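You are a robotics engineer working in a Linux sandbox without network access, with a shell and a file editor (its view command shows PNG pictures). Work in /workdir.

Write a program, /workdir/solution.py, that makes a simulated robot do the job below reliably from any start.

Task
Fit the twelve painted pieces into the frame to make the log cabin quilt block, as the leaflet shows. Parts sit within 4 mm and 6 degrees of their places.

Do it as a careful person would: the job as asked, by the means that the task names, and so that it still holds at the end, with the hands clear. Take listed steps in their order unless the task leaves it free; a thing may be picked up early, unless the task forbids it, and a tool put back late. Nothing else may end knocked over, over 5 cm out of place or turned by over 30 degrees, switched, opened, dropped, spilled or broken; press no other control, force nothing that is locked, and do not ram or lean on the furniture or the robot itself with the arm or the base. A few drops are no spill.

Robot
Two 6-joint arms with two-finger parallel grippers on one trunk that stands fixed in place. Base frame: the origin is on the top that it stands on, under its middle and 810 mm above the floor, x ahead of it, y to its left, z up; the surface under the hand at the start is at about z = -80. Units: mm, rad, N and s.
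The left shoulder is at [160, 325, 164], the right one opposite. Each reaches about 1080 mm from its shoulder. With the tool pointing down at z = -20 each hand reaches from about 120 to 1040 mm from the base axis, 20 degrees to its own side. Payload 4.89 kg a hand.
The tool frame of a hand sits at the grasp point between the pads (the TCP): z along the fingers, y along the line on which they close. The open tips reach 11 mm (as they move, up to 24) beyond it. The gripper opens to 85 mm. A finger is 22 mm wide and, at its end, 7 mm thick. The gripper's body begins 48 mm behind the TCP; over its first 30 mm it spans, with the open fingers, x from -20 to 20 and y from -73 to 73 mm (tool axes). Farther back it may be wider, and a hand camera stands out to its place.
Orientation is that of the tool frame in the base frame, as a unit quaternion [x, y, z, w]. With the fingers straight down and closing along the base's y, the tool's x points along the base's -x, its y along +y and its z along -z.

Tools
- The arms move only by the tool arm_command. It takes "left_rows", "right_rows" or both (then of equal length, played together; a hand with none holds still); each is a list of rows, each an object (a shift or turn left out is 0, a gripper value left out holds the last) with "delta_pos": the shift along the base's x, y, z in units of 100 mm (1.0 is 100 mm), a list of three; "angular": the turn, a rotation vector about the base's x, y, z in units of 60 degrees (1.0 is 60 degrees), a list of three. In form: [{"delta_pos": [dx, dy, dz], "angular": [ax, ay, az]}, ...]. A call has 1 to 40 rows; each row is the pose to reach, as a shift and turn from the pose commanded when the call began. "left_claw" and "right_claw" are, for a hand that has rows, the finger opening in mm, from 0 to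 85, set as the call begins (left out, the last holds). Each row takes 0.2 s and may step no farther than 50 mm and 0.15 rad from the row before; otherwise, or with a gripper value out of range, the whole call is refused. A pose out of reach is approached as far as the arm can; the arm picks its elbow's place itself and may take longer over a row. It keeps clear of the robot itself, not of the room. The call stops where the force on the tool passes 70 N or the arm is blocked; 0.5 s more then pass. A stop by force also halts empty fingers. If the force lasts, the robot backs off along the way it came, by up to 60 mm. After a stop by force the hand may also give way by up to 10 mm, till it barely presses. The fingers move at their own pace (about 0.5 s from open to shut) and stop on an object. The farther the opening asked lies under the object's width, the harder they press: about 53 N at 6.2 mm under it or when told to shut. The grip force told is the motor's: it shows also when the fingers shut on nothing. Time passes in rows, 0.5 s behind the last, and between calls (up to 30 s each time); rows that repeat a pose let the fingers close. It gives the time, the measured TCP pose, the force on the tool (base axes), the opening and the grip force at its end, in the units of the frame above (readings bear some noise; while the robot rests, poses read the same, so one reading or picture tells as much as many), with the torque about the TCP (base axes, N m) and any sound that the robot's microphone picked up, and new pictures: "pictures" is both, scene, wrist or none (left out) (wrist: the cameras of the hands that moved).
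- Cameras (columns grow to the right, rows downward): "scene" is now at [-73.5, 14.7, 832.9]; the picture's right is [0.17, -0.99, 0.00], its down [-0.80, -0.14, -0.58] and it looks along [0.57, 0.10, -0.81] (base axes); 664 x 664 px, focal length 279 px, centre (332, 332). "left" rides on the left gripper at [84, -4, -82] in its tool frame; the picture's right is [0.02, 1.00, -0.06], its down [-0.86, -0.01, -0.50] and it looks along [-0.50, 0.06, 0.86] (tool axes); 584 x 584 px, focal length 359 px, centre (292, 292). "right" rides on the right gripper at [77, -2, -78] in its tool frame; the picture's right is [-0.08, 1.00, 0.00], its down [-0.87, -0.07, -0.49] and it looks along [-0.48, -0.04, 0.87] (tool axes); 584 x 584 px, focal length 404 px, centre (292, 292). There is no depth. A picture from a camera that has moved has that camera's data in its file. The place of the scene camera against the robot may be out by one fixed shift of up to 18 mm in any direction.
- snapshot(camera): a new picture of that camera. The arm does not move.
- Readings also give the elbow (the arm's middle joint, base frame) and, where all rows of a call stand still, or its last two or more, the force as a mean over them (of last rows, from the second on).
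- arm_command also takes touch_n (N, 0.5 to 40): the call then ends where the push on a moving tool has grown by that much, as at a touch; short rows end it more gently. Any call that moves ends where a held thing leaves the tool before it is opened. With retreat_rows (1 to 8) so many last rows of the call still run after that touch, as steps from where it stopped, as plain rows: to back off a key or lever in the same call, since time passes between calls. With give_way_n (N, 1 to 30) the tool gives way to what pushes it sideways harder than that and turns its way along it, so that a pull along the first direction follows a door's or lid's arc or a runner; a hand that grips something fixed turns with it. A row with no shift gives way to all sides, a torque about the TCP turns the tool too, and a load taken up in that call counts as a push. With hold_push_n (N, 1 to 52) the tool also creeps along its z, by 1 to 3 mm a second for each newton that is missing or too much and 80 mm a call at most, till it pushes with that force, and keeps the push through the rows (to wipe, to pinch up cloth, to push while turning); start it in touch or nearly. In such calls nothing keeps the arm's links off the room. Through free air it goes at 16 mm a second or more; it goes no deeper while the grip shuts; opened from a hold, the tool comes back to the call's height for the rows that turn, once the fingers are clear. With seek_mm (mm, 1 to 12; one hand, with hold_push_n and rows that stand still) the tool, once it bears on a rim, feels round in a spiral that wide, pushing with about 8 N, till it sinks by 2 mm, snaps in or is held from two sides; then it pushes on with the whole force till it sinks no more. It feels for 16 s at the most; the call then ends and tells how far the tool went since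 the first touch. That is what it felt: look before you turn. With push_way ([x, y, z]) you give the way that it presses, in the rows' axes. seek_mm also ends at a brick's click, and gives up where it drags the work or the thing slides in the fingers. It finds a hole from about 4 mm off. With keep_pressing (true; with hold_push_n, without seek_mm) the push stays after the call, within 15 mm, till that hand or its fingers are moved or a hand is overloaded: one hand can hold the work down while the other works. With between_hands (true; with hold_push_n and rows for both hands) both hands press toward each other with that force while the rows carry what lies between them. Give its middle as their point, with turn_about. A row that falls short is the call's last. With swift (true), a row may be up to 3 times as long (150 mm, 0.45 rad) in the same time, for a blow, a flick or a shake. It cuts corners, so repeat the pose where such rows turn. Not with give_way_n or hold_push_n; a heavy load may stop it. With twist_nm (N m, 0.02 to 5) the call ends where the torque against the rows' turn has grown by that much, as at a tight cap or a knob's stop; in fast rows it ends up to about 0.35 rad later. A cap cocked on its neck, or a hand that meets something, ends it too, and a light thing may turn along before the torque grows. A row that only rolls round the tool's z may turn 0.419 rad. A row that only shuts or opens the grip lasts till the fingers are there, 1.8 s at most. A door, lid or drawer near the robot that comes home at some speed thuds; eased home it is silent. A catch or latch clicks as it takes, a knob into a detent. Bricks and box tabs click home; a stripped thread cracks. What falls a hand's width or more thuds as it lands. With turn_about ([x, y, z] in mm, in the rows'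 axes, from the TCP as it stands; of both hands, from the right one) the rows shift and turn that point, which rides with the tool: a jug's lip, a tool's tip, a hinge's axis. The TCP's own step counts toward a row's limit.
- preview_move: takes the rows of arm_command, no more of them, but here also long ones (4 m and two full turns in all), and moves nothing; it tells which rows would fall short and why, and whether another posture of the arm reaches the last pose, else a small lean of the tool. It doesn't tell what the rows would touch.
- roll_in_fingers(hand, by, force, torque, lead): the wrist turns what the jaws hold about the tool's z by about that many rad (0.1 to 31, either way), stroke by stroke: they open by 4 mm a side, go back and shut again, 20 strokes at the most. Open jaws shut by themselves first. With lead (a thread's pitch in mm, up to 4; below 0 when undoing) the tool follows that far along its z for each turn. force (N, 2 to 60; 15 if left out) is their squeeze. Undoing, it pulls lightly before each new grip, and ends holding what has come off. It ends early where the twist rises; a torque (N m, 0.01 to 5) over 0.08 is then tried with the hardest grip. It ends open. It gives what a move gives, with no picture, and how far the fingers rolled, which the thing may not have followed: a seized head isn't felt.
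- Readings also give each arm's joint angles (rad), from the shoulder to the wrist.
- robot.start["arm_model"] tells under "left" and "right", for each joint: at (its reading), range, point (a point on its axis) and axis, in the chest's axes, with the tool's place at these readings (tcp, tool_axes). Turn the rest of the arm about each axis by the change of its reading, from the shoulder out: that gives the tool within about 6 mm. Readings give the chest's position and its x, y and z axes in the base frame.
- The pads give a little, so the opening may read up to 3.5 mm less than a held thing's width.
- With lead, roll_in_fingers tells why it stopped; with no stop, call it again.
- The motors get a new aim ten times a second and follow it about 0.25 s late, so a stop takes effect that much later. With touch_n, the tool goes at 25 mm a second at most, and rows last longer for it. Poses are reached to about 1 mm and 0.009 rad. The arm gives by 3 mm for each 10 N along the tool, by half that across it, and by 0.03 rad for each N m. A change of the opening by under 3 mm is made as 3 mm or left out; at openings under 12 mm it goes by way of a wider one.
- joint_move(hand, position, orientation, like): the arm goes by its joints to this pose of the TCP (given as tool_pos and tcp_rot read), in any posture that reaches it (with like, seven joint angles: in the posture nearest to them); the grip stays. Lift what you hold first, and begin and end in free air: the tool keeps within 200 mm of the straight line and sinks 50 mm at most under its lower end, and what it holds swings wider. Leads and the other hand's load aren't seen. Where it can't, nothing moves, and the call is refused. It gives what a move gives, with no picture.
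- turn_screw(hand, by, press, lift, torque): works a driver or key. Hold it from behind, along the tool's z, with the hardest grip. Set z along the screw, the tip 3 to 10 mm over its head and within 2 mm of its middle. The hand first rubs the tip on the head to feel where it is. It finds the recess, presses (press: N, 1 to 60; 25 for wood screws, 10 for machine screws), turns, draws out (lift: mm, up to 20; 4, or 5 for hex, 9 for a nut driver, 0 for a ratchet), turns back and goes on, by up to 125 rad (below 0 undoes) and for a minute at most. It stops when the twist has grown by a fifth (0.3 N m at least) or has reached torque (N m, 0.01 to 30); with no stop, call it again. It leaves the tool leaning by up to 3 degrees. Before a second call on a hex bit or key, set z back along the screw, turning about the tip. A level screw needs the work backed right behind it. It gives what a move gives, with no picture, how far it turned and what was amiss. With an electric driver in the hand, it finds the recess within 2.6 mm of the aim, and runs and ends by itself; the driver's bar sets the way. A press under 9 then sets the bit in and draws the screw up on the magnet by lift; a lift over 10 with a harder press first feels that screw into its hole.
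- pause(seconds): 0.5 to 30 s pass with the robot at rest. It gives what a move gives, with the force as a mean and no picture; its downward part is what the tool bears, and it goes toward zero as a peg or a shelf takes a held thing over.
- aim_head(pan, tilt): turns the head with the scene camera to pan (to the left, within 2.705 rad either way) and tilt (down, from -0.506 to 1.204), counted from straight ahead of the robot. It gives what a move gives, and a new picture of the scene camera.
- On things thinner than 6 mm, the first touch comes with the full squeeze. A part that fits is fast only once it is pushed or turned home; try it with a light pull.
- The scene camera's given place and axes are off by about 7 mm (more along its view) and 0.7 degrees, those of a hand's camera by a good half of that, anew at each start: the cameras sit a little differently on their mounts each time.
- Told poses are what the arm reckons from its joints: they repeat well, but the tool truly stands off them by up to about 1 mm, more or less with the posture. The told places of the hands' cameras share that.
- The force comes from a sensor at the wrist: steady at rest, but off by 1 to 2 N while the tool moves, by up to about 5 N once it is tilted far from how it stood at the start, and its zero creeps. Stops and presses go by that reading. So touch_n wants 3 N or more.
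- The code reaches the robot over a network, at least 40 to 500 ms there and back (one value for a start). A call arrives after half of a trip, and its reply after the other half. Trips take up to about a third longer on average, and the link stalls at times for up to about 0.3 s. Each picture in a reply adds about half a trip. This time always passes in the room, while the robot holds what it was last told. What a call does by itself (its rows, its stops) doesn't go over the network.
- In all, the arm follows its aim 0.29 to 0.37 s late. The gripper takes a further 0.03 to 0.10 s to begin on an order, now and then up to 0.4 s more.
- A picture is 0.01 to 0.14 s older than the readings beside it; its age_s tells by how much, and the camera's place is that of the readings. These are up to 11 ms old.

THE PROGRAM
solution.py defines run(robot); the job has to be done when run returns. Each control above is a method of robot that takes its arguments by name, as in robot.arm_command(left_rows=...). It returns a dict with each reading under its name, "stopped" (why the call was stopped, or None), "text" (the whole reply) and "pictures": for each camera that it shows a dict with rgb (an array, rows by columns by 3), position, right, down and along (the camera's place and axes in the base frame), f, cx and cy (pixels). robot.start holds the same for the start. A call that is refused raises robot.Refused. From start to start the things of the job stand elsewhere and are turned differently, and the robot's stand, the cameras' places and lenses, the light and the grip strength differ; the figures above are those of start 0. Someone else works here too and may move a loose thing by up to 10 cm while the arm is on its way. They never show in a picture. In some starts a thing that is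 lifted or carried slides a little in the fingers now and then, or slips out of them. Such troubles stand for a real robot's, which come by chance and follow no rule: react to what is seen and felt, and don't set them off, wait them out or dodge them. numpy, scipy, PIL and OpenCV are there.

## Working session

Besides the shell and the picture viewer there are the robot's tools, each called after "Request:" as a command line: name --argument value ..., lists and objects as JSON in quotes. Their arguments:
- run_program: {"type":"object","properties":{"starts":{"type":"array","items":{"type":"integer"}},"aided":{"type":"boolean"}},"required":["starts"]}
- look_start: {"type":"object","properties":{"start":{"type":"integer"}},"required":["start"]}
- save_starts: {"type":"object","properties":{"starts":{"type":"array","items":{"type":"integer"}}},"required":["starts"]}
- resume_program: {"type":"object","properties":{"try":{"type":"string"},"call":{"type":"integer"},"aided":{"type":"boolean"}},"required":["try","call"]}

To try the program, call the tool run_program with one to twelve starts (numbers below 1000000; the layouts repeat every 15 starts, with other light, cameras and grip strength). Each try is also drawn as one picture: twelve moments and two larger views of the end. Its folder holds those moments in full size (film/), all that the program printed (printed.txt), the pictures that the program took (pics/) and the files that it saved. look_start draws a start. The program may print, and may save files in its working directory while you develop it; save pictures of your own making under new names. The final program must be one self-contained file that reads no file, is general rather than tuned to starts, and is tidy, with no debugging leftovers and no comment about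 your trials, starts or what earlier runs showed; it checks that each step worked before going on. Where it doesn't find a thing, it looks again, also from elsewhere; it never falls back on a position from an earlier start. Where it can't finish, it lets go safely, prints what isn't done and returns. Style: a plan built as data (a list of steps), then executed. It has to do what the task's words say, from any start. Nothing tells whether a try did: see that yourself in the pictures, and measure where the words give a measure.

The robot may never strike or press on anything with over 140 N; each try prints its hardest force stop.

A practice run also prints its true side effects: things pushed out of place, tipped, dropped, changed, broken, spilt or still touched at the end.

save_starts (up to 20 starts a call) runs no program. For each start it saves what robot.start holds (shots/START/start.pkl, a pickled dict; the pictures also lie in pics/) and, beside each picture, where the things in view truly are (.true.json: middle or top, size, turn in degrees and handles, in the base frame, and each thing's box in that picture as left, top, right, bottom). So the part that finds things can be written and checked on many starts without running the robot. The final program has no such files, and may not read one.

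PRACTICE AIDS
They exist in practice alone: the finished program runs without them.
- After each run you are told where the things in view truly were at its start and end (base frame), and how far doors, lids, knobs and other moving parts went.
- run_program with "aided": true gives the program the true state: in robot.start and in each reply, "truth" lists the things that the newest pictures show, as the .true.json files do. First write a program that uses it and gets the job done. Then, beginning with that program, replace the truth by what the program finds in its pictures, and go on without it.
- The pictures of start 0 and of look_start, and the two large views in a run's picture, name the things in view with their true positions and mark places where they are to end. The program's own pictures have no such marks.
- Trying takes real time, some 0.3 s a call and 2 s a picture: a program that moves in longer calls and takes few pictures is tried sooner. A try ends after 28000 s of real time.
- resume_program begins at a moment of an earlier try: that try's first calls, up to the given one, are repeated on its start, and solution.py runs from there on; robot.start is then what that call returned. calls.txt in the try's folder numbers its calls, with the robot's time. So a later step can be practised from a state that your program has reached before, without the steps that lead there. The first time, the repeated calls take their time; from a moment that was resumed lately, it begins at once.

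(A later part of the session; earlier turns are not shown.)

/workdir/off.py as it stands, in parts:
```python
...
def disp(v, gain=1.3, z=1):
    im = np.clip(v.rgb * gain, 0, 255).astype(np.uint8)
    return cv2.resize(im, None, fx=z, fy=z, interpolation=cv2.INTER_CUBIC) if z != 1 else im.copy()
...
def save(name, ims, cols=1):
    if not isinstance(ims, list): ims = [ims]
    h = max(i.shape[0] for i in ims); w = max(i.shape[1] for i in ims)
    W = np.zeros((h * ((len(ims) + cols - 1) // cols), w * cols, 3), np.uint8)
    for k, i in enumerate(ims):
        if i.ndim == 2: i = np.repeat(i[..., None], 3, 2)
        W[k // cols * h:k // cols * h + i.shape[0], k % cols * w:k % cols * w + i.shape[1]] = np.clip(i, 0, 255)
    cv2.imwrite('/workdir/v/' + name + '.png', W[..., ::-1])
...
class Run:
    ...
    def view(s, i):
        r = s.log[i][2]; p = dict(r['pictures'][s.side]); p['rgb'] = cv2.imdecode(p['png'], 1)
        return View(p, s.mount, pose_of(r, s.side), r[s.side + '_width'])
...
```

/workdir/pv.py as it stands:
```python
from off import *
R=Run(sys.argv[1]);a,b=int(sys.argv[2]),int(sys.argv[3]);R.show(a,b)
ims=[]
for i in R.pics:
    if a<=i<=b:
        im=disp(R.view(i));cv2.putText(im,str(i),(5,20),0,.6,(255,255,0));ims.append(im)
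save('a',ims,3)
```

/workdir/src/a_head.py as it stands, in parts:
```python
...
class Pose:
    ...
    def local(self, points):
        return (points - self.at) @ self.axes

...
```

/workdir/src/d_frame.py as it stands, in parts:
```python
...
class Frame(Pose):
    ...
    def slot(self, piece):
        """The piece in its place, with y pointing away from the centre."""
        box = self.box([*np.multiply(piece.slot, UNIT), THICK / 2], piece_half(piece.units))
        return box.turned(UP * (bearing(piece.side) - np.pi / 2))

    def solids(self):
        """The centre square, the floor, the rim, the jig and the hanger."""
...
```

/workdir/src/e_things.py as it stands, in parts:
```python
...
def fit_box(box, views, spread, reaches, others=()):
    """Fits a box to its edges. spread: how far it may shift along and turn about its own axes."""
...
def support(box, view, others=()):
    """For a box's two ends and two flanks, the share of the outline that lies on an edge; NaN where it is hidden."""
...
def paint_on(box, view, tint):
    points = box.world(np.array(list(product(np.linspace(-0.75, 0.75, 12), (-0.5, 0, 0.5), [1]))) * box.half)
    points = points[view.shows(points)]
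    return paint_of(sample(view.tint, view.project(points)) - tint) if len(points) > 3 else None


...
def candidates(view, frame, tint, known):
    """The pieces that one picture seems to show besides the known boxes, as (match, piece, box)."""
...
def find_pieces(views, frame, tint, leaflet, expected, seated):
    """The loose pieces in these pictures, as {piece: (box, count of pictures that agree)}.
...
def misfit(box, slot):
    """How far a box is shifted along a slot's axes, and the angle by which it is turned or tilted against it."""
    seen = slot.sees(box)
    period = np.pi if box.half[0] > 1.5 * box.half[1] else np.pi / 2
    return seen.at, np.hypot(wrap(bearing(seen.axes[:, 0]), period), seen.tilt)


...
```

View /workdir/v/a.png

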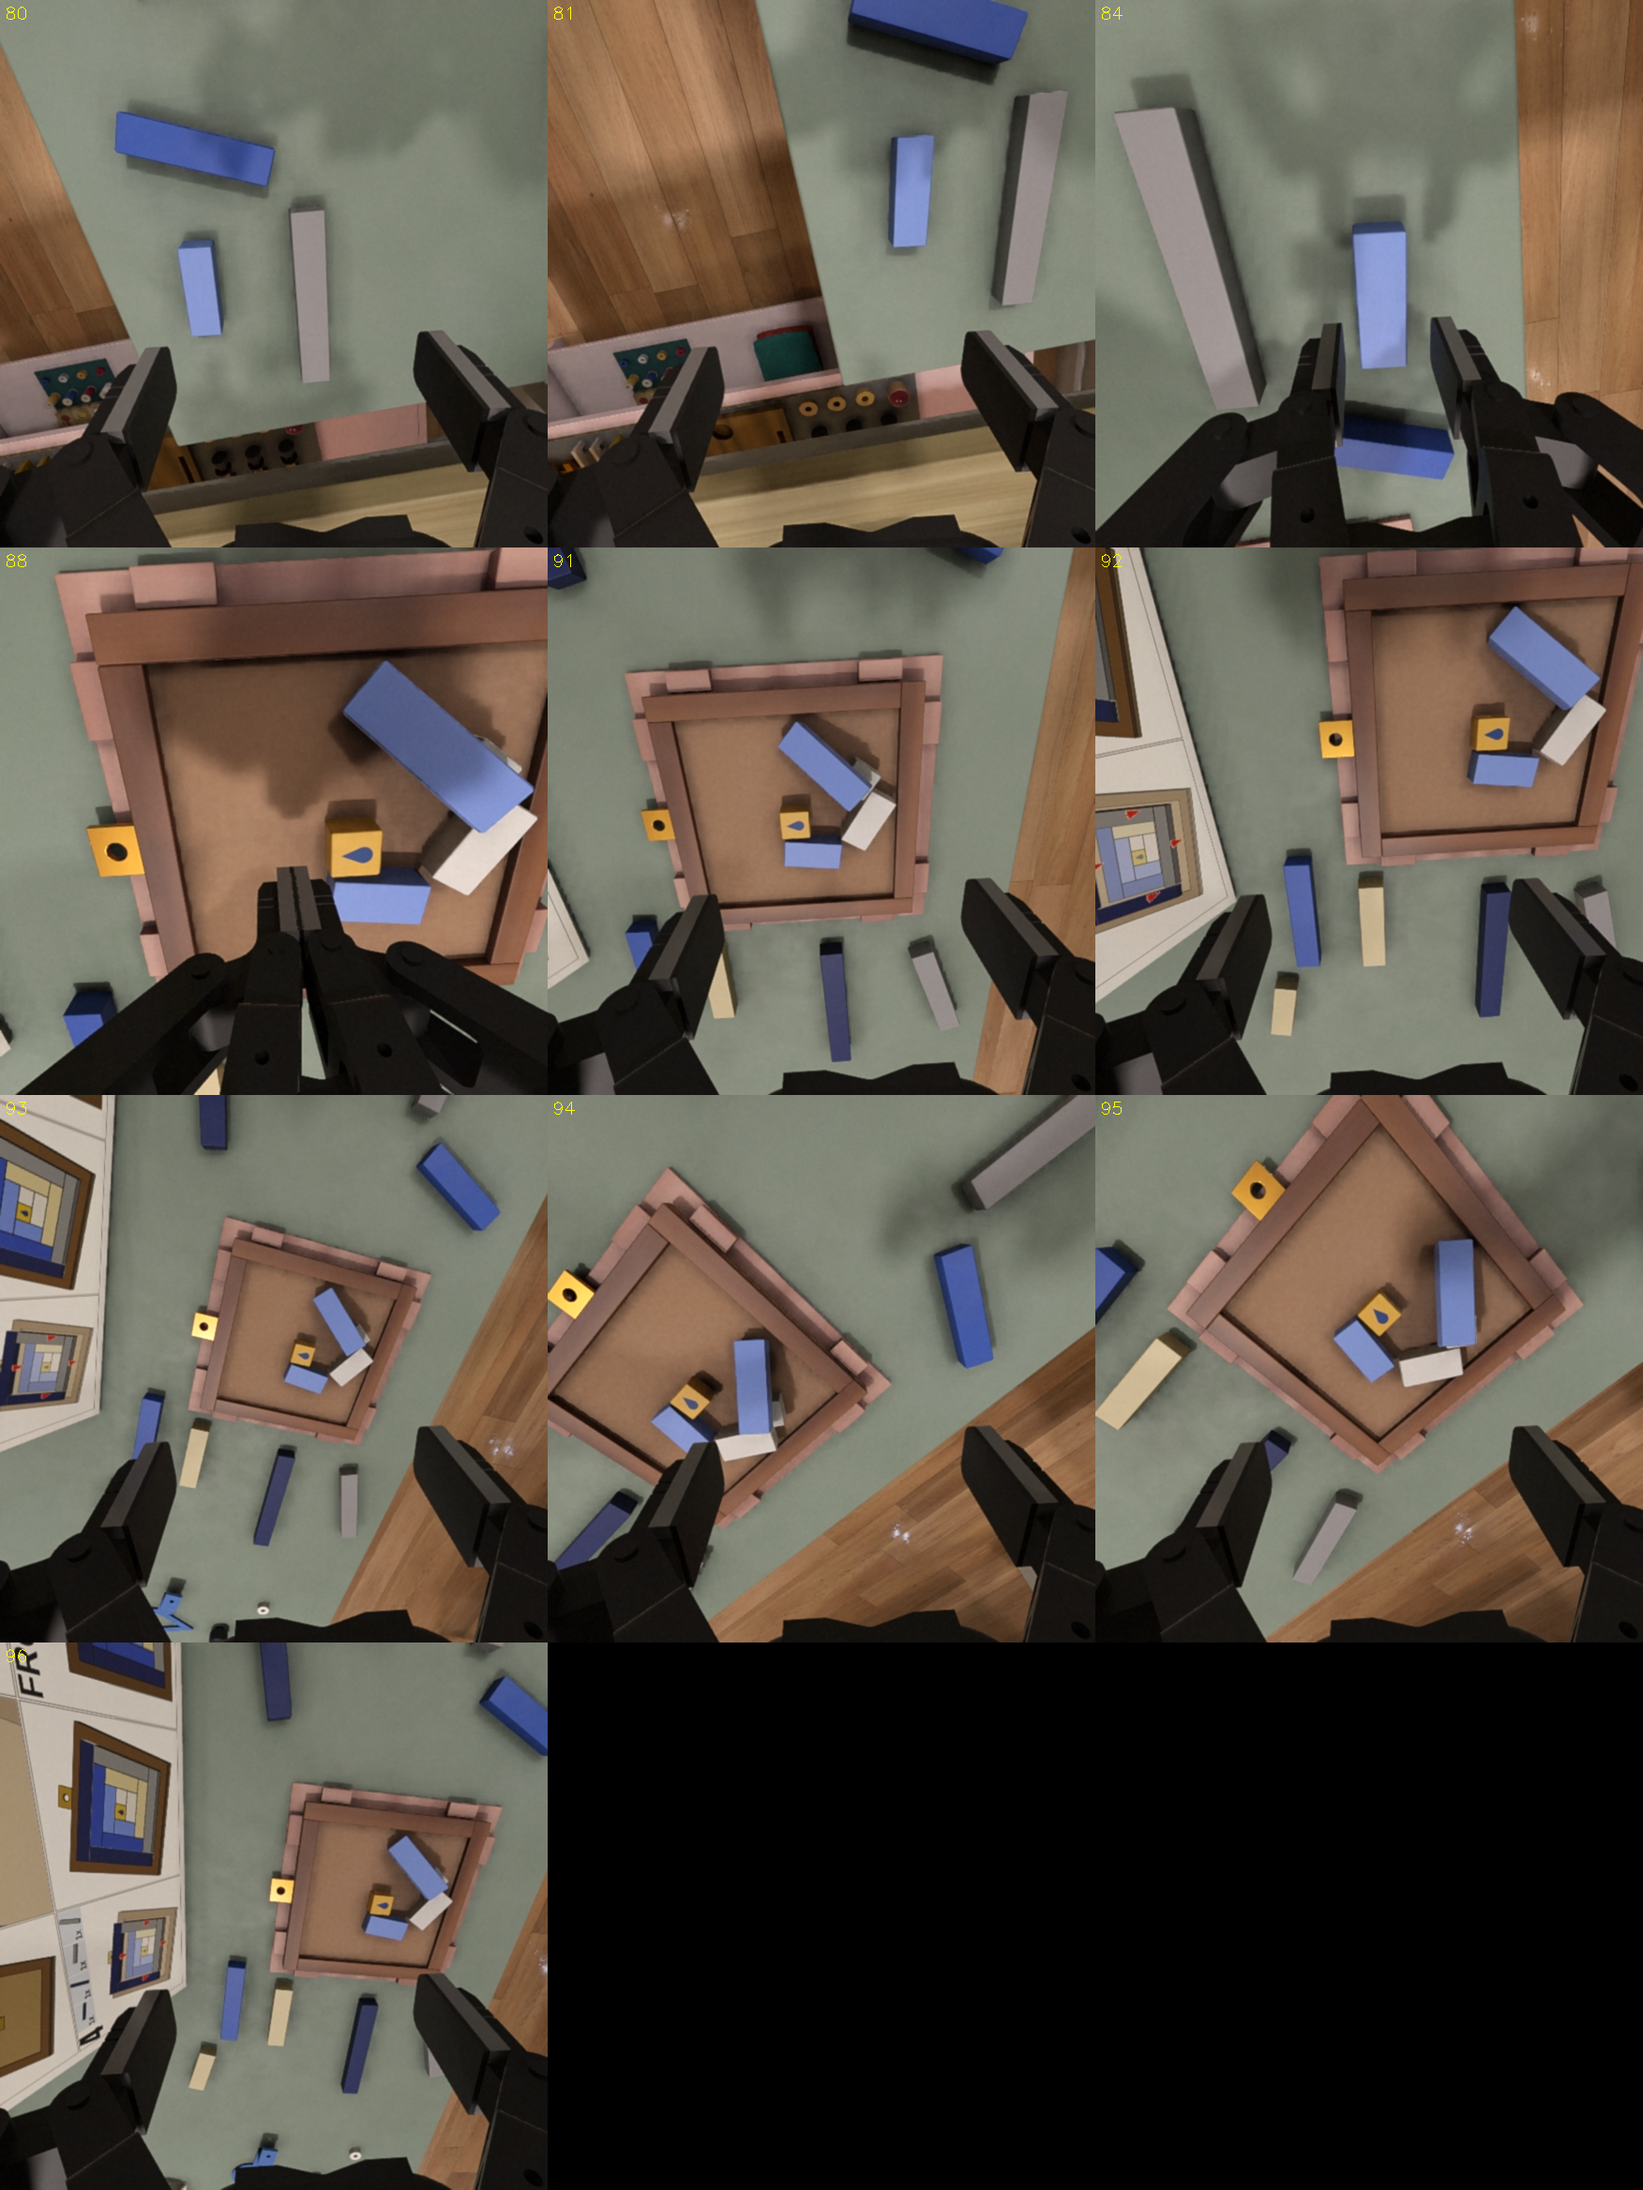

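```bash
cd /workdir && cat > t20.py <<'E'
from off import *
R=Run('013_start20');print(R.pics[-12:])
ims=[]
for i in R.pics[-2:]:
    v=R.view(i); im=disp(v,z=1.5)
    for p,b in R.seated.items():
        others=[x for q,x in R.seated.items() if q!=p]+R.frame.solids()[:5]
        print(i,p.name.ljust(24),support(b,v,others),paint_on(b,v,R.tint))
    ims.append(im)
save('a',ims,2)
E
python3 t20.py; python3 pv.py 013_start20 62 72 >/tmp/o.txt; cat /tmp/o.txt; cp v/a.png v/b.png; python3 t20.py >/dev/null; grep -v "held\|frame moved" runs/013_start20/debug.txt | cut -c1-110 | head -90
```

```text
[246, 249, 252, 255, 258, 260, 261, 262, 264, 268, 277, 278]
277 white square             [0.99 0.87 0.95 1.  ] False
277 white strip              [0.93 0.57 0.49 1.  ] False
277 short light blue strip   [1.   1.   1.   0.77] True
277 long light blue strip    [0.44 0.88 0.7  0.89] True
277 short cream strip        [0.64 0.98 1.   1.  ] False
277 long cream strip         [0.66 0.77 0.91 0.93] False
277 short blue strip         [0.93 1.   0.   0.41] True
277 long blue strip          [0.27 0.26 0.97 0.08] True
277 short grey strip         [0.   0.28 0.6  0.57] False
277 long grey strip          [0.91 0.63 0.01 0.61] False
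277 short navy strip         [1.  0.  1.  0.7] True
277 long navy strip          [1.   0.96 0.59 0.97] True
278 white square             [1.   0.99 0.91 1.  ] False
278 white strip              [0.72 0.31 0.   1.  ] False
278 short light blue strip   [1.   0.99 1.   0.73] True
278 long light blue strip    [0.23 0.53 0.93 0.78] True
278 short cream strip        [0.52  nan 1.   0.98] False
278 long cream strip         [ nan 0.47 1.    nan] False
278 short blue strip         [0.74  nan 0.12 0.15] True
278 long blue strip          [0.14 0.   0.62 0.12] True
278 short grey strip         [0.    nan 0.41 0.24] False
278 long grey strip          [nan nan nan nan] None
278 short navy strip         [1.  nan 1.  0.5] True
278 long navy strip          [1.   1.   0.44 0.91] True
62 184.6 6 {'right_claw': 85.0} [-79.48 -46.57 116.01] [ 2.83 -0.11] [0.0, -0.2, 0.1] 85.2 0.1  *
63 190.7 13 {'right_claw': 85.0} [339.05  25.59 113.91] [ 5.84 -2.44] [0.1, -0.2, -0.6] 85.2 0.1  *
64 192.9 6 {'right_claw': 85.0} [394.2  -91.88 113.71] [ 1.84 -2.14] [0.5, -0.2, 0.4] 85.2 0.0  *
65 199.2 20 {} [370.91 -41.96  72.71] [-0.95  5.93] [0.1, -0.5, 0.7] 85.2 0.0  
66 201.1 5 {} [366.91 -33.39  65.41] [-3.83  2.3 ] [0.1, 0.0, 0.8] 85.2 0.0  
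67 202.8 4 {'right_claw': 34.7} [366.51 -33.42  30.61] [-3.84  2.3 ] [-0.2, -0.3, 0.1] 34.8 0.0  *
68 204.9 4 {'right_claw': 40.8} [366.51 -33.42  30.61] [-3.84  2.3 ] [-0.3, -0.1, 0.3] 40.8 0.1  
69 207.2 7 {} [366.61 -33.45  90.41] [-2.15 -1.84] [-0.3, -0.2, 0.0] 40.8 0.0  
70 208.9 4 {'right_claw': 85.0} [394.91 -91.83 114.01] [-2.15 -1.84] [0.5, -0.5, -0.4] 85.2 0.1  *
71 211.2 6 {'right_claw': 85.0} [339.32  25.   113.71] [-2.15 -1.84] [-0.4, 0.0, 0.2] 85.2 0.2  *
72 214.3 5 {} [405.44  52.98  65.81] [ 0.03 -2.  ] [0.1, -0.3, -0.2] 85.2 0.1  
[19] white square [141.45 152.09 -13.66] 29.3 0.0
[25] load [ 0.67 -0.   29.17] [ 0.   -2.55 -0.1 ]
[27] in [-0.1   0.13 10.59] [-0.5, -0.3, -0.1]
[28] down [-0.08 -0.07  0.19] [0.6, -0.4, 0.3] tip -3.8
[32] white square [-0.16 -0.55  0.  ] 0.4 0.0
[34] white strip [-178.78   42.43  -13.66] 15.8 0.0
[40] load [ 0.36  0.06 28.98] [ 0.03 -0.83  0.65]
[42] in [ 0.03 -0.4  10.78] [0.3, 0.2, 0.0]
[43] down [-0.28 -0.33  4.38] [0.5, -0.2, 0.8] tip 0.2
[47] white strip [0.89 1.22 0.  ] 0.1 0.0
[49] short light blue strip [-157.42 -115.93  -13.66] 37.6 0.0
[55] load [ 0.17 -0.23 28.72] [-0.02 -3.32 -1.29]
[57] in [-0.07 -0.53  9.74] [0.1, -0.5, -0.1]
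[58] down [ 0.04 -0.7   4.64] [0.3, 0.4, 0.8] tip 0.2
[62] short light blue strip [-0.31 -0.32  0.  ] 0.0 0.0
[64] long light blue strip [367.82 -58.85 -13.66] 4.0 0.0
[67] ** The long light blue strip: it isn't where it was.
[71] long light blue strip [406.3   27.92 -13.66] 6.6 0.0
[77] load [ 0.25 -0.07 29.17] [ 0.03 -0.38  0.75]
[79] in [ 0.01 -0.21 10.59] [0.2, -0.4, 0.5]
[80] down [-0.1  -0.12  4.19] [0.1, 0.6, 0.6] tip 0.2
[84] long light blue strip [-0.51 -0.03  0.  ] 0.7 0.0
[86] short cream strip [ -65.38 -237.63  -13.66] 48.3 0.0
[92] load [ 0.62 -0.46 28.59] [-0.02 -1.17 -0.93]
[94] in [-0.22 -0.32 10.66] [-0.2, 0.1, 0.3]
[95] down [-0.3  -0.53  4.66] [0.0, 0.2, 1.2] tip 0.1
[99] short cream strip [-0.37  0.18  0.  ] 0.1 0.0
[101] long cream strip [  93.86 -235.84  -13.66] 2.6 0.0
[107] load [ 0.02 -0.03 28.57] [-0.02  3.    2.05]
[109] in [-0.22  0.39 10.38] [0.5, 0.1, -0.1]
[110] down [ 0.15 -0.44  4.68] [-0.4, -0.2, 0.7] tip 0.1
[114] long cream strip [ 0.49 -0.35  0.  ] 0.4 0.0
[116] short blue strip [  96.88 -335.82  -13.66] 76.4 0.0
[122] load [ 0.39 -0.07 28.65] [-0.01  2.48 -4.41]
[124] in [ 0.   -0.41 10.3 ] [0.4, -0.1, -0.4]
[125] down [-0.02 -0.12  4.7 ] [-0.1, -0.4, 0.8] tip 0.2
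[129] short blue strip [0.07 1.16 0.  ] 0.2 0.0
[131] long blue strip [-195.78   80.57  -13.66] 2.7 0.0
[137] load [ 0.25  0.32 28.8 ] [-0.01  0.55 -1.03]
[139] in [-0.16 -0.13 10.15] [-0.6, -0.5, 0.3]
[140] down [-0.28  0.16  4.35] [-0.1, -0.5, 1.2] tip -0.0
[144] long blue strip [-0.45  0.47  0.  ] 0.2 0.0
[146] short grey strip [  63.74 -308.04  -13.66] 45.6 0.0
[158] short grey strip [ 164.75 -123.37  -13.66] 89.5 0.0
[164] load [ 0.2  -0.07 28.82] [-0.    0.24  1.3 ]
[166] in [-0.17 -2.71  9.52] [-1.8, -0.7, 0.6]
[167] down [ 0.08 -2.37  4.22] [0.2, -0.4, 1.6] tip -0.1
[171] short grey strip [-0.47 -0.32  0.  ] 0.4 0.0
[190] long grey strip [-318.87   34.28  -13.66] 22.7 0.0
[196] load [ 1.94 -0.19 28.55] [-0.06 -6.57  4.53]
[198] in [ 0.92 -3.23 10.41] [0.8, 2.4, 0.5]
[199] down [ 0.77 -3.14  5.01] [0.7, 0.6, 0.6] tip 0.4
[203] long grey strip [2.21 0.53 0.  ] 0.0 0.0
[206] pushed [87.06  0.68 26.95] [86.41  0.53 27.16]
[210] pushed [-0.16 16.55 27.35] [ 0.   15.35 27.16]
[213] long grey strip [ 0.25 -2.17  0.  ] 0.6 0.0
[215] short navy strip [  26.99 -280.96  -13.66] 77.2 0.0
[221] load [ 0.75  0.22 28.72] [-0.02  1.07  1.23]
[223] in [ 0.7  -2.59 10.02] [2.3, -0.4, 0.3]
[224] down [ 0.81 -2.75  4.63] [0.3, -0.5, 1.0] tip 0.2
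[228] short navy strip [ 1.11 -1.17  0.  ] 0.0 0.0
[230] long navy strip [-149.29 -171.81  -10.77] 83.6 0.0
[262] long navy strip [164.42  89.97 -13.66] 8.8 0.0
[268] load [-7.02 -0.07 28.57] [-0.01 -0.86 -1.32]
[270] in [ 0.23 -2.2  10.17] [-0.3, -1.4, 0.2]
[272] end [ 2.44 -2.25  7.72] [1.7, -2.1, 0.0]
[274] down [ 1.98 -2.23  4.78] [0.0, -0.6, 0.6] tip 0.2
[278] long navy strip [ 0.75 -1.06  0.  ] 0.3 0.0
[279] ** The block is complete.
```

View /workdir/v/a.png

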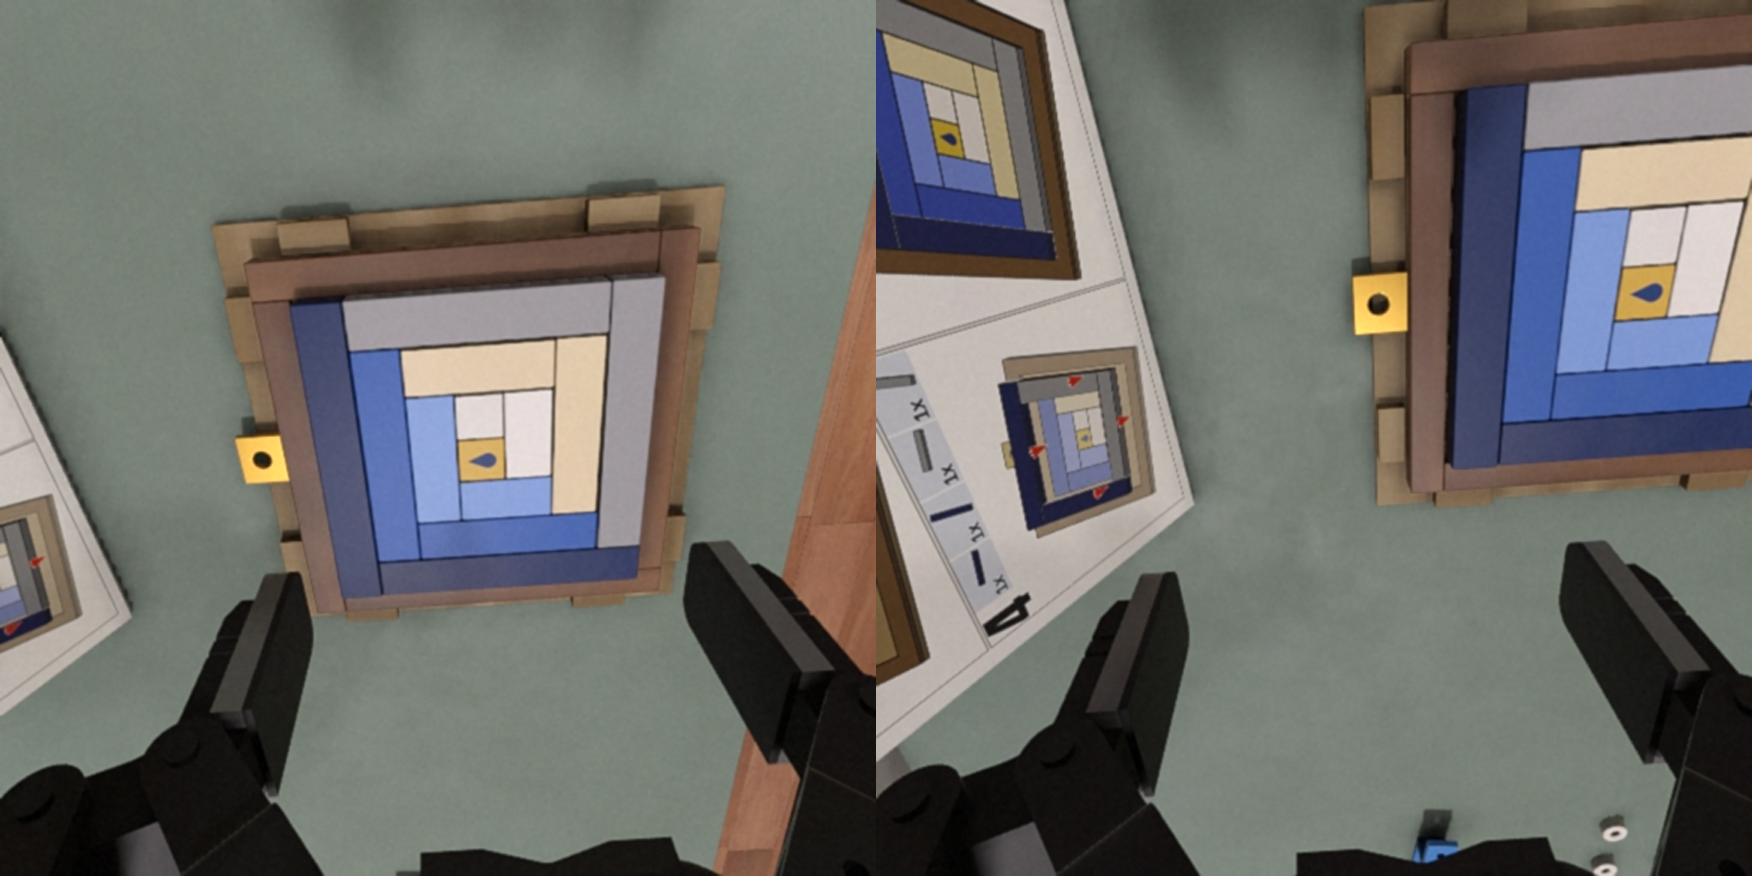

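```bash
cd /workdir && cat > t20.py <<'E'
from off import *
R=Run('013_start20')
V=[R.view(i) for i in R.pics[-2:]]
for p,b in R.seated.items():
    others=[x for q,x in R.seated.items() if q!=p]+R.frame.solids()[:5]
    f=fit_box(b,V,[3,3,.1,.002,.002,.05],[5,3,2,1.5],others)
    print(p.name.ljust(24),misfit(f,R.frame.slot(p))[0],[support(f,v,others) for v in V])
print(set(r['stopped'] for n,k,r in R.log[1:]))
R=Run('013_start28')
for a,b in ((91,92),(94,95)):
    V=[R.view(a),R.view(b)]
    for v in V:
        for m,p,bx in candidates(v,R.frame,R.tint,[R.leaflet]):
            if np.abs(R.frame.local(bx.at)).max()<100: print('  cand',round(m,2),p.name,R.frame.local(bx.at),round(np.degrees(bx.tilt),1),bx.half)
    for p,(bx,n) in find_pieces(V,R.frame,R.tint,R.leaflet,{},{}).items():
        if np.abs(R.frame.local(bx.at)).max()<100: print(a,p.name,n,R.frame.local(bx.at),round(np.degrees(bx.tilt),1),bx.half,[support(bx,v) for v in V])
for t in R.log[92][2]['truth']: print(t)
E
python3 t20.py
```

```text
white square             [-0.23 -0.34 -0.  ] [array([0.98, 0.95, 1.  , 1.  ]), array([1., 1., 1., 1.])]
white strip              [ 0.2  -0.47 -0.  ] [array([1., 1., 1., 1.]), array([0.99, 0.98, 1.  , 1.  ])]
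short light blue strip   [-0.38 -0.86  0.  ] [array([1.  , 1.  , 1.  , 0.97]), array([1.  , 1.  , 1.  , 0.91])]
long light blue strip    [ 1.18 -0.37  0.  ] [array([1.  , 1.  , 0.88, 1.  ]), array([0.94, 0.94, 0.93, 1.  ])]
short cream strip        [ 0.3   0.11 -0.  ] [array([1., 1., 1., 1.]), array([1.  ,  nan, 1.  , 0.99])]
long cream strip         [-0.34 -0.22  0.  ] [array([1., 1., 1., 1.]), array([nan,  1.,  1., nan])]
short blue strip         [-0.53 -1.37  0.  ] [array([1.  , 0.37, 1.  , 0.99]), array([1.  ,  nan, 1.  , 0.99])]
long blue strip          [ 1.91 -1.17  0.01] [array([0.94, 1.  , 0.97, 1.  ]), array([0.86, 1.  , 0.96, 1.  ])]
short grey strip         [0.85 0.66 0.  ] [array([1.  , 1.  , 0.83, 0.89]), array([ 1., nan,  1.,  1.])]
long grey strip          [-0.52  0.36  0.  ] [array([1.  , 0.93, 1.  , 0.98]), array([nan, nan, nan, nan])]
short navy strip         [ 1.03 -1.75  0.  ] [array([1.  , 0.02, 0.99, 1.  ]), array([1.  ,  nan, 0.89, 0.99])]
long navy strip          [ 0.51 -1.62  0.  ] [array([1.  , 1.  , 0.98, 0.45]), array([1.  , 0.84, 0.93, 0.81])]
{None, "stopped in row 9 (right hand): the force on the tool changed by as much as was asked; the commanded pose now lies on the row's line, as far along as the tool got", "stopped in row 13 (right hand): the force on the tool changed by as much as was asked; the commanded pose now lies on the row's line, as far along as the tool got", "stopped in row 6 (right hand): the force on the tool changed by as much as was asked; the commanded pose now lies on the row's line, as far along as the tool got", "stopped in row 10 (right hand): the force on the tool changed by as much as was asked; the commanded pose now lies on the row's line, as far along as the tool got", "stopped in row 8 (right hand): the force on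 the tool changed by as much as was asked; the commanded pose now lies on the row's line, as far along as the tool got"}
  cand 0.81 long light blue strip [ 46.27 -25.04  18.52] 2.2 [34.94 11.48  8.8 ]
  cand 0.88 long light blue strip [ 47.97 -25.2   25.05] 2.7 [34.94 11.48  8.8 ]
  cand 0.91 white strip [ -2.88 -57.75   4.93] 1.7 [23.21 11.48  8.8 ]
  cand 0.91 white strip [ -0.53 -56.96   9.71] 0.8 [23.21 11.48  8.8 ]
  cand 0.93 white strip [  1.63 -56.27  14.14] 2.9 [23.21 11.48  8.8 ]
  cand 0.96 short light blue strip [-29.87 -11.77   4.77] 0.4 [23.21 11.48  8.8 ]
  cand 0.96 short light blue strip [-27.74 -11.83   8.49] 0.5 [23.21 11.48  8.8 ]
  cand 0.7 short light blue strip [-24.27 -12.26  14.66] 1.8 [23.21 11.48  8.8 ]
  cand 0.82 long light blue strip [ 46.23 -25.02  18.56] 2.2 [34.94 11.48  8.8 ]
  cand 0.83 long light blue strip [ 47.92 -25.17  25.17] 3.1 [34.94 11.48  8.8 ]
  cand 0.91 white strip [ -2.88 -57.75   4.92] 1.7 [23.21 11.48  8.8 ]
  cand 0.91 white strip [ -0.54 -56.97   9.69] 0.7 [23.21 11.48  8.8 ]
  cand 0.96 short light blue strip [-29.86 -11.78   4.77] 0.5 [23.21 11.48  8.8 ]
  cand 0.96 short light blue strip [-27.74 -11.84   8.5 ] 0.5 [23.21 11.48  8.8 ]
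  cand 0.81 long light blue strip [ 46.19 -25.04  18.51] 2.3 [34.94 11.48  8.8 ]
  cand 0.82 long light blue strip [ 47.93 -25.13  25.31] 2.9 [34.94 11.48  8.8 ]
  cand 0.91 white strip [ -2.89 -57.75   4.9 ] 1.7 [23.21 11.48  8.8 ]
  cand 0.91 white strip [ -0.55 -56.98   9.68] 0.7 [23.21 11.48  8.8 ]
  cand 0.93 white strip [  1.73 -56.19  14.3 ] 3.1 [23.21 11.48  8.8 ]
  cand 0.96 short light blue strip [-29.87 -11.77   4.77] 0.4 [23.21 11.48  8.8 ]
  cand 0.96 short light blue strip [-27.74 -11.82   8.48] 0.5 [23.21 11.48  8.8 ]
  cand 0.87 short light blue strip [-24.25 -11.84  14.6 ] 1.8 [23.21 11.48  8.8 ]
  cand 0.81 long light blue strip [ 46.44 -25.09  18.67] 2.4 [34.94 11.48  8.8 ]
  cand 0.8 long light blue strip [ 48.1  -25.27  25.2 ] 1.8 [34.94 11.48  8.8 ]
  cand 0.91 white strip [ -2.91 -57.75   4.88] 1.7 [23.21 11.48  8.8 ]
  cand 0.91 white strip [ -0.51 -56.95   9.74] 0.8 [23.21 11.48  8.8 ]
  cand 0.93 white strip [  1.85 -56.16  14.49] 3.3 [23.21 11.48  8.8 ]
  cand 0.96 short light blue strip [-29.75 -11.76   4.94] 0.3 [23.21 11.48  8.8 ]
  cand 0.96 short light blue strip [-27.64 -11.82   8.66] 0.6 [23.21 11.48  8.8 ]
  cand 0.75 long light blue strip [ 46.12 -25.11  18.36] 2.0 [34.94 11.48  8.8 ]
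  cand 0.86 long light blue strip [ 48.02 -25.24  25.07] 2.3 [34.94 11.48  8.8 ]
  cand 0.96 short light blue strip [-29.82 -11.77   4.84] 0.4 [23.21 11.48  8.8 ]
  cand 0.96 short light blue strip [-27.68 -11.83   8.59] 0.5 [23.21 11.48  8.8 ]
  cand 0.66 short light blue strip [-23.66 -11.37  15.49] 2.0 [23.21 11.48  8.8 ]
  cand 0.92 white strip [ -1.08 -60.04   4.85] 2.0 [23.21 11.48  8.8 ]
  cand 0.92 white strip [ -0.56 -57.     9.36] 0.3 [23.21 11.48  8.8 ]
  cand 0.83 white strip [  0.43 -53.68  14.42] 2.7 [23.21 11.48  8.8 ]
  cand 0.97 short light blue strip [-28.41 -13.8    4.85] 1.3 [23.21 11.48  8.8 ]
  cand 0.98 short light blue strip [-27.19 -11.86   9.12] 0.8 [23.21 11.48  8.8 ]
  cand 0.92 short light blue strip [-25.78  -9.36  14.36] 2.7 [23.21 11.48  8.8 ]
  cand 0.92 white strip [ -1.09 -60.07   4.82] 2.1 [23.21 11.48  8.8 ]
  cand 0.91 white strip [ -0.56 -56.99   9.36] 0.3 [23.21 11.48  8.8 ]
  cand 0.82 white strip [  0.46 -53.61  14.52] 2.8 [23.21 11.48  8.8 ]
  cand 0.97 short light blue strip [-28.41 -13.79   4.85] 1.2 [23.21 11.48  8.8 ]
  cand 0.98 short light blue strip [-27.18 -11.86   9.14] 0.8 [23.21 11.48  8.8 ]
  cand 0.92 short light blue strip [-25.77  -9.36  14.36] 2.7 [23.21 11.48  8.8 ]
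  cand 0.92 white strip [ -1.09 -60.06   4.82] 2.1 [23.21 11.48  8.8 ]
  cand 0.91 white strip [ -0.56 -56.99   9.37] 0.3 [23.21 11.48  8.8 ]
  cand 0.82 white strip [  0.43 -53.64  14.46] 2.8 [23.21 11.48  8.8 ]
  cand 0.97 short light blue strip [-28.43 -13.83   4.8 ] 1.3 [23.21 11.48  8.8 ]
  cand 0.98 short light blue strip [-27.2  -11.88   9.07] 0.8 [23.21 11.48  8.8 ]
  cand 0.92 short light blue strip [-25.78  -9.37  14.33] 2.7 [23.21 11.48  8.8 ]
  cand 0.91 white strip [ -1.11 -60.19   4.64] 2.1 [23.21 11.48  8.8 ]
  cand 0.91 white strip [ -0.57 -57.04   9.29] 0.2 [23.21 11.48  8.8 ]
  cand 0.82 white strip [  0.44 -53.69  14.42] 2.7 [23.21 11.48  8.8 ]
  cand 0.98 short light blue strip [-28.32 -13.66   5.12] 1.2 [23.21 11.48  8.8 ]
  cand 0.98 short light blue strip [-27.15 -11.82   9.23] 0.8 [23.21 11.48  8.8 ]
  cand 0.91 short light blue strip [-25.7   -9.22  14.66] 2.8 [23.21 11.48  8.8 ]
  cand 0.97 short light blue strip [-28.45 -13.85   4.75] 1.3 [23.21 11.48  8.8 ]
  cand 0.98 short light blue strip [-27.18 -11.86   9.13] 0.8 [23.21 11.48  8.8 ]
  cand 0.91 short light blue strip [-25.7   -9.21  14.66] 2.8 [23.21 11.48  8.8 ]
91 short light blue strip 2 [-27.15 -11.79   9.31] 1.1 [23.21 11.48  8.8 ] [array([1.  , 1.  , 1.  , 0.91]), array([1.  , 1.  , 1.  , 0.95])]
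91 white strip 2 [ -0.66 -57.17   9.15] 0.6 [23.21 11.48  8.8 ] [array([1.  , 0.97, 1.  , 0.88]), array([0.95, 1.  , 1.  , 0.84])]
  cand 0.68 long light blue strip [ 47.17 -25.63  18.29] 2.6 [34.94 11.48  8.8 ]
  cand 0.76 long light blue strip [ 46.47 -24.05  25.53] 1.7 [34.94 11.48  8.8 ]
  cand 0.95 short light blue strip [-28.59 -12.92   5.81] 1.1 [23.21 11.48  8.8 ]
  cand 0.97 short light blue strip [-27.6  -11.84   9.47] 0.6 [23.21 11.48  8.8 ]
  cand 0.96 short light blue strip [-26.5  -10.66  13.5 ] 2.4 [23.21 11.48  8.8 ]
  cand 0.78 white strip [ -1.92 -59.22   4.86] 1.4 [23.21 11.48  8.8 ]
  cand 0.93 white strip [ -0.91 -56.92   9.86] 0.9 [23.21 11.48  8.8 ]
  cand 0.91 white strip [ -0.39 -54.91  13.81] 1.7 [23.21 11.48  8.8 ]
  cand 0.76 long light blue strip [ 46.47 -24.04  25.59] 1.7 [34.94 11.48  8.8 ]
  cand 0.95 short light blue strip [-28.58 -12.93   5.83] 1.1 [23.21 11.48  8.8 ]
  cand 0.97 short light blue strip [-27.59 -11.83   9.49] 0.6 [23.21 11.48  8.8 ]
  cand 0.78 white strip [ -1.92 -59.21   4.89] 1.4 [23.21 11.48  8.8 ]
  cand 0.93 white strip [ -0.91 -56.92   9.86] 0.9 [23.21 11.48  8.8 ]
  cand 0.91 white strip [ -0.39 -54.89  13.84] 1.7 [23.21 11.48  8.8 ]
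  cand 0.76 long light blue strip [ 46.47 -24.05  25.54] 1.7 [34.94 11.48  8.8 ]
  cand 0.95 short light blue strip [-28.59 -12.93   5.82] 1.1 [23.21 11.48  8.8 ]
  cand 0.97 short light blue strip [-27.59 -11.84   9.49] 0.6 [23.21 11.48  8.8 ]
  cand 0.96 short light blue strip [-26.5  -10.67  13.48] 2.4 [23.21 11.48  8.8 ]
  cand 0.86 white strip [ -1.78 -59.2    5.07] 1.5 [23.21 11.48  8.8 ]
  cand 0.93 white strip [ -0.91 -56.92   9.86] 0.9 [23.21 11.48  8.8 ]
  cand 0.91 white strip [ -0.39 -54.9   13.82] 1.7 [23.21 11.48  8.8 ]
  cand 0.69 long light blue strip [ 47.15 -25.62  18.43] 2.7 [34.94 11.48  8.8 ]
  cand 0.75 long light blue strip [ 46.46 -24.05  25.53] 1.8 [34.94 11.48  8.8 ]
  cand 0.95 short light blue strip [-28.52 -12.85   6.  ] 0.9 [23.21 11.48  8.8 ]
  cand 0.97 short light blue strip [-27.57 -11.81   9.55] 0.7 [23.21 11.48  8.8 ]
  cand 0.95 short light blue strip [-26.43 -10.56  13.68] 2.7 [23.21 11.48  8.8 ]
  cand 0.88 white strip [ -1.54 -59.33   5.1 ] 1.3 [23.21 11.48  8.8 ]
  cand 0.93 white strip [ -0.9  -56.96   9.8 ] 1.0 [23.21 11.48  8.8 ]
  cand 0.91 white strip [ -0.37 -54.94  13.78] 1.6 [23.21 11.48  8.8 ]
  cand 0.76 long light blue strip [ 46.49 -24.04  25.61] 1.7 [34.94 11.48  8.8 ]
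  cand 0.95 short light blue strip [-28.56 -12.9    5.88] 1.0 [23.21 11.48  8.8 ]
  cand 0.97 short light blue strip [-27.56 -11.8    9.59] 0.7 [23.21 11.48  8.8 ]
  cand 0.95 short light blue strip [-26.42 -10.53  13.76] 2.7 [23.21 11.48  8.8 ]
94 short light blue strip 1 [-27.74 -12.13   8.55] 0.7 [23.21 11.48  8.8 ] [array([1.  ,  nan, 1.  , 0.94]), array([1.  , 1.  , 1.  , 0.93])]
94 white strip 1 [ -1.25 -58.08   7.78] 1.2 [23.21 11.48  8.8 ] [array([ nan, 1.  , 1.  , 0.43]), array([0.97, 1.  , 1.  , 0.91])]
{'name': 'painted square', 'centre': [586.0, -174.0, -53.0], 'size': [23.0, 23.0, 18.0], 'yaw': 142.0, 'tilt': 0, 'foot_top_z': [-62.0, -44.0]}
{'name': 'painted strip', 'centre': [620.0, -169.0, -53.0], 'size': [46.0, 23.0, 18.0], 'yaw': 146.0, 'tilt': 0, 'foot_top_z': [-62.0, -44.0]}
{'name': 'painted strip', 'centre': [646.0, -215.0, -53.0], 'size': [46.0, 23.0, 18.0], 'yaw': 81.0, 'tilt': 0, 'foot_top_z': [-62.0, -44.0]}
{'name': 'painted strip', 'centre': [572.0, -199.0, -42.0], 'size': [70.0, 23.0, 18.0], 'yaw': 46.0, 'tilt': 20, 'foot_top_z': [-63.0, -21.0]}
{'name': 'painted strip', 'centre': [895.0, -428.0, -66.0], 'size': [70.0, 23.0, 18.0], 'yaw': 166.0, 'tilt': 0, 'foot_top_z': [-75.0, -57.0]}
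{'name': 'painted strip', 'centre': [793.0, -325.0, -66.0], 'size': [93.0, 23.0, 18.0], 'yaw': 178.0, 'tilt': 0, 'foot_top_z': [-75.0, -57.0]}
{'name': 'painted strip', 'centre': [422.0, -117.0, -66.0], 'size': [93.0, 23.0, 18.0], 'yaw': -116.0, 'tilt': 0, 'foot_top_z': [-75.0, -57.0]}
{'name': 'painted strip', 'centre': [776.0, -389.0, -66.0], 'size': [117.0, 23.0, 18.0], 'yaw': 177.0, 'tilt': 0, 'foot_top_z': [-75.0, -57.0]}
{'name': 'painted strip', 'centre': [830.0, -99.0, -66.0], 'size': [117.0, 23.0, 18.0], 'yaw': 18.0, 'tilt': 0, 'foot_top_z': [-75.0, -57.0]}
{'name': 'painted strip', 'centre': [300.0, -166.0, -66.0], 'size': [140.0, 23.0, 18.0], 'yaw': 172.0, 'tilt': 0, 'foot_top_z': [-75.0, -57.0]}
{'name': 'painted strip', 'centre': [375.0, -370.0, -66.0], 'size': [140.0, 23.0, 18.0], 'yaw': -169.0, 'tilt': 0, 'foot_top_z': [-75.0, -57.0]}
{'name': 'painted strip', 'centre': [845.0, -206.0, -66.0], 'size': [164.0, 23.0, 18.0], 'yaw': -180.0, 'tilt': 0, 'foot_top_z': [-75.0, -57.0]}
{'name': 'block frame', 'centre': [617.0, -239.0, -58.0], 'size': [200.0, 225.0, 26.0], 'yaw': 179.0, 'tilt': 0, 'foot_top_z': [-71.0, -44.0]}
{'name': 'block leaflet', 'centre': [533.0, -552.0, 67.0], 'size': [448.0, 205.0, 283.0], 'yaw': 180.0, 'tilt': 0, 'foot_top_z': [-75.0, 208.0]}
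```

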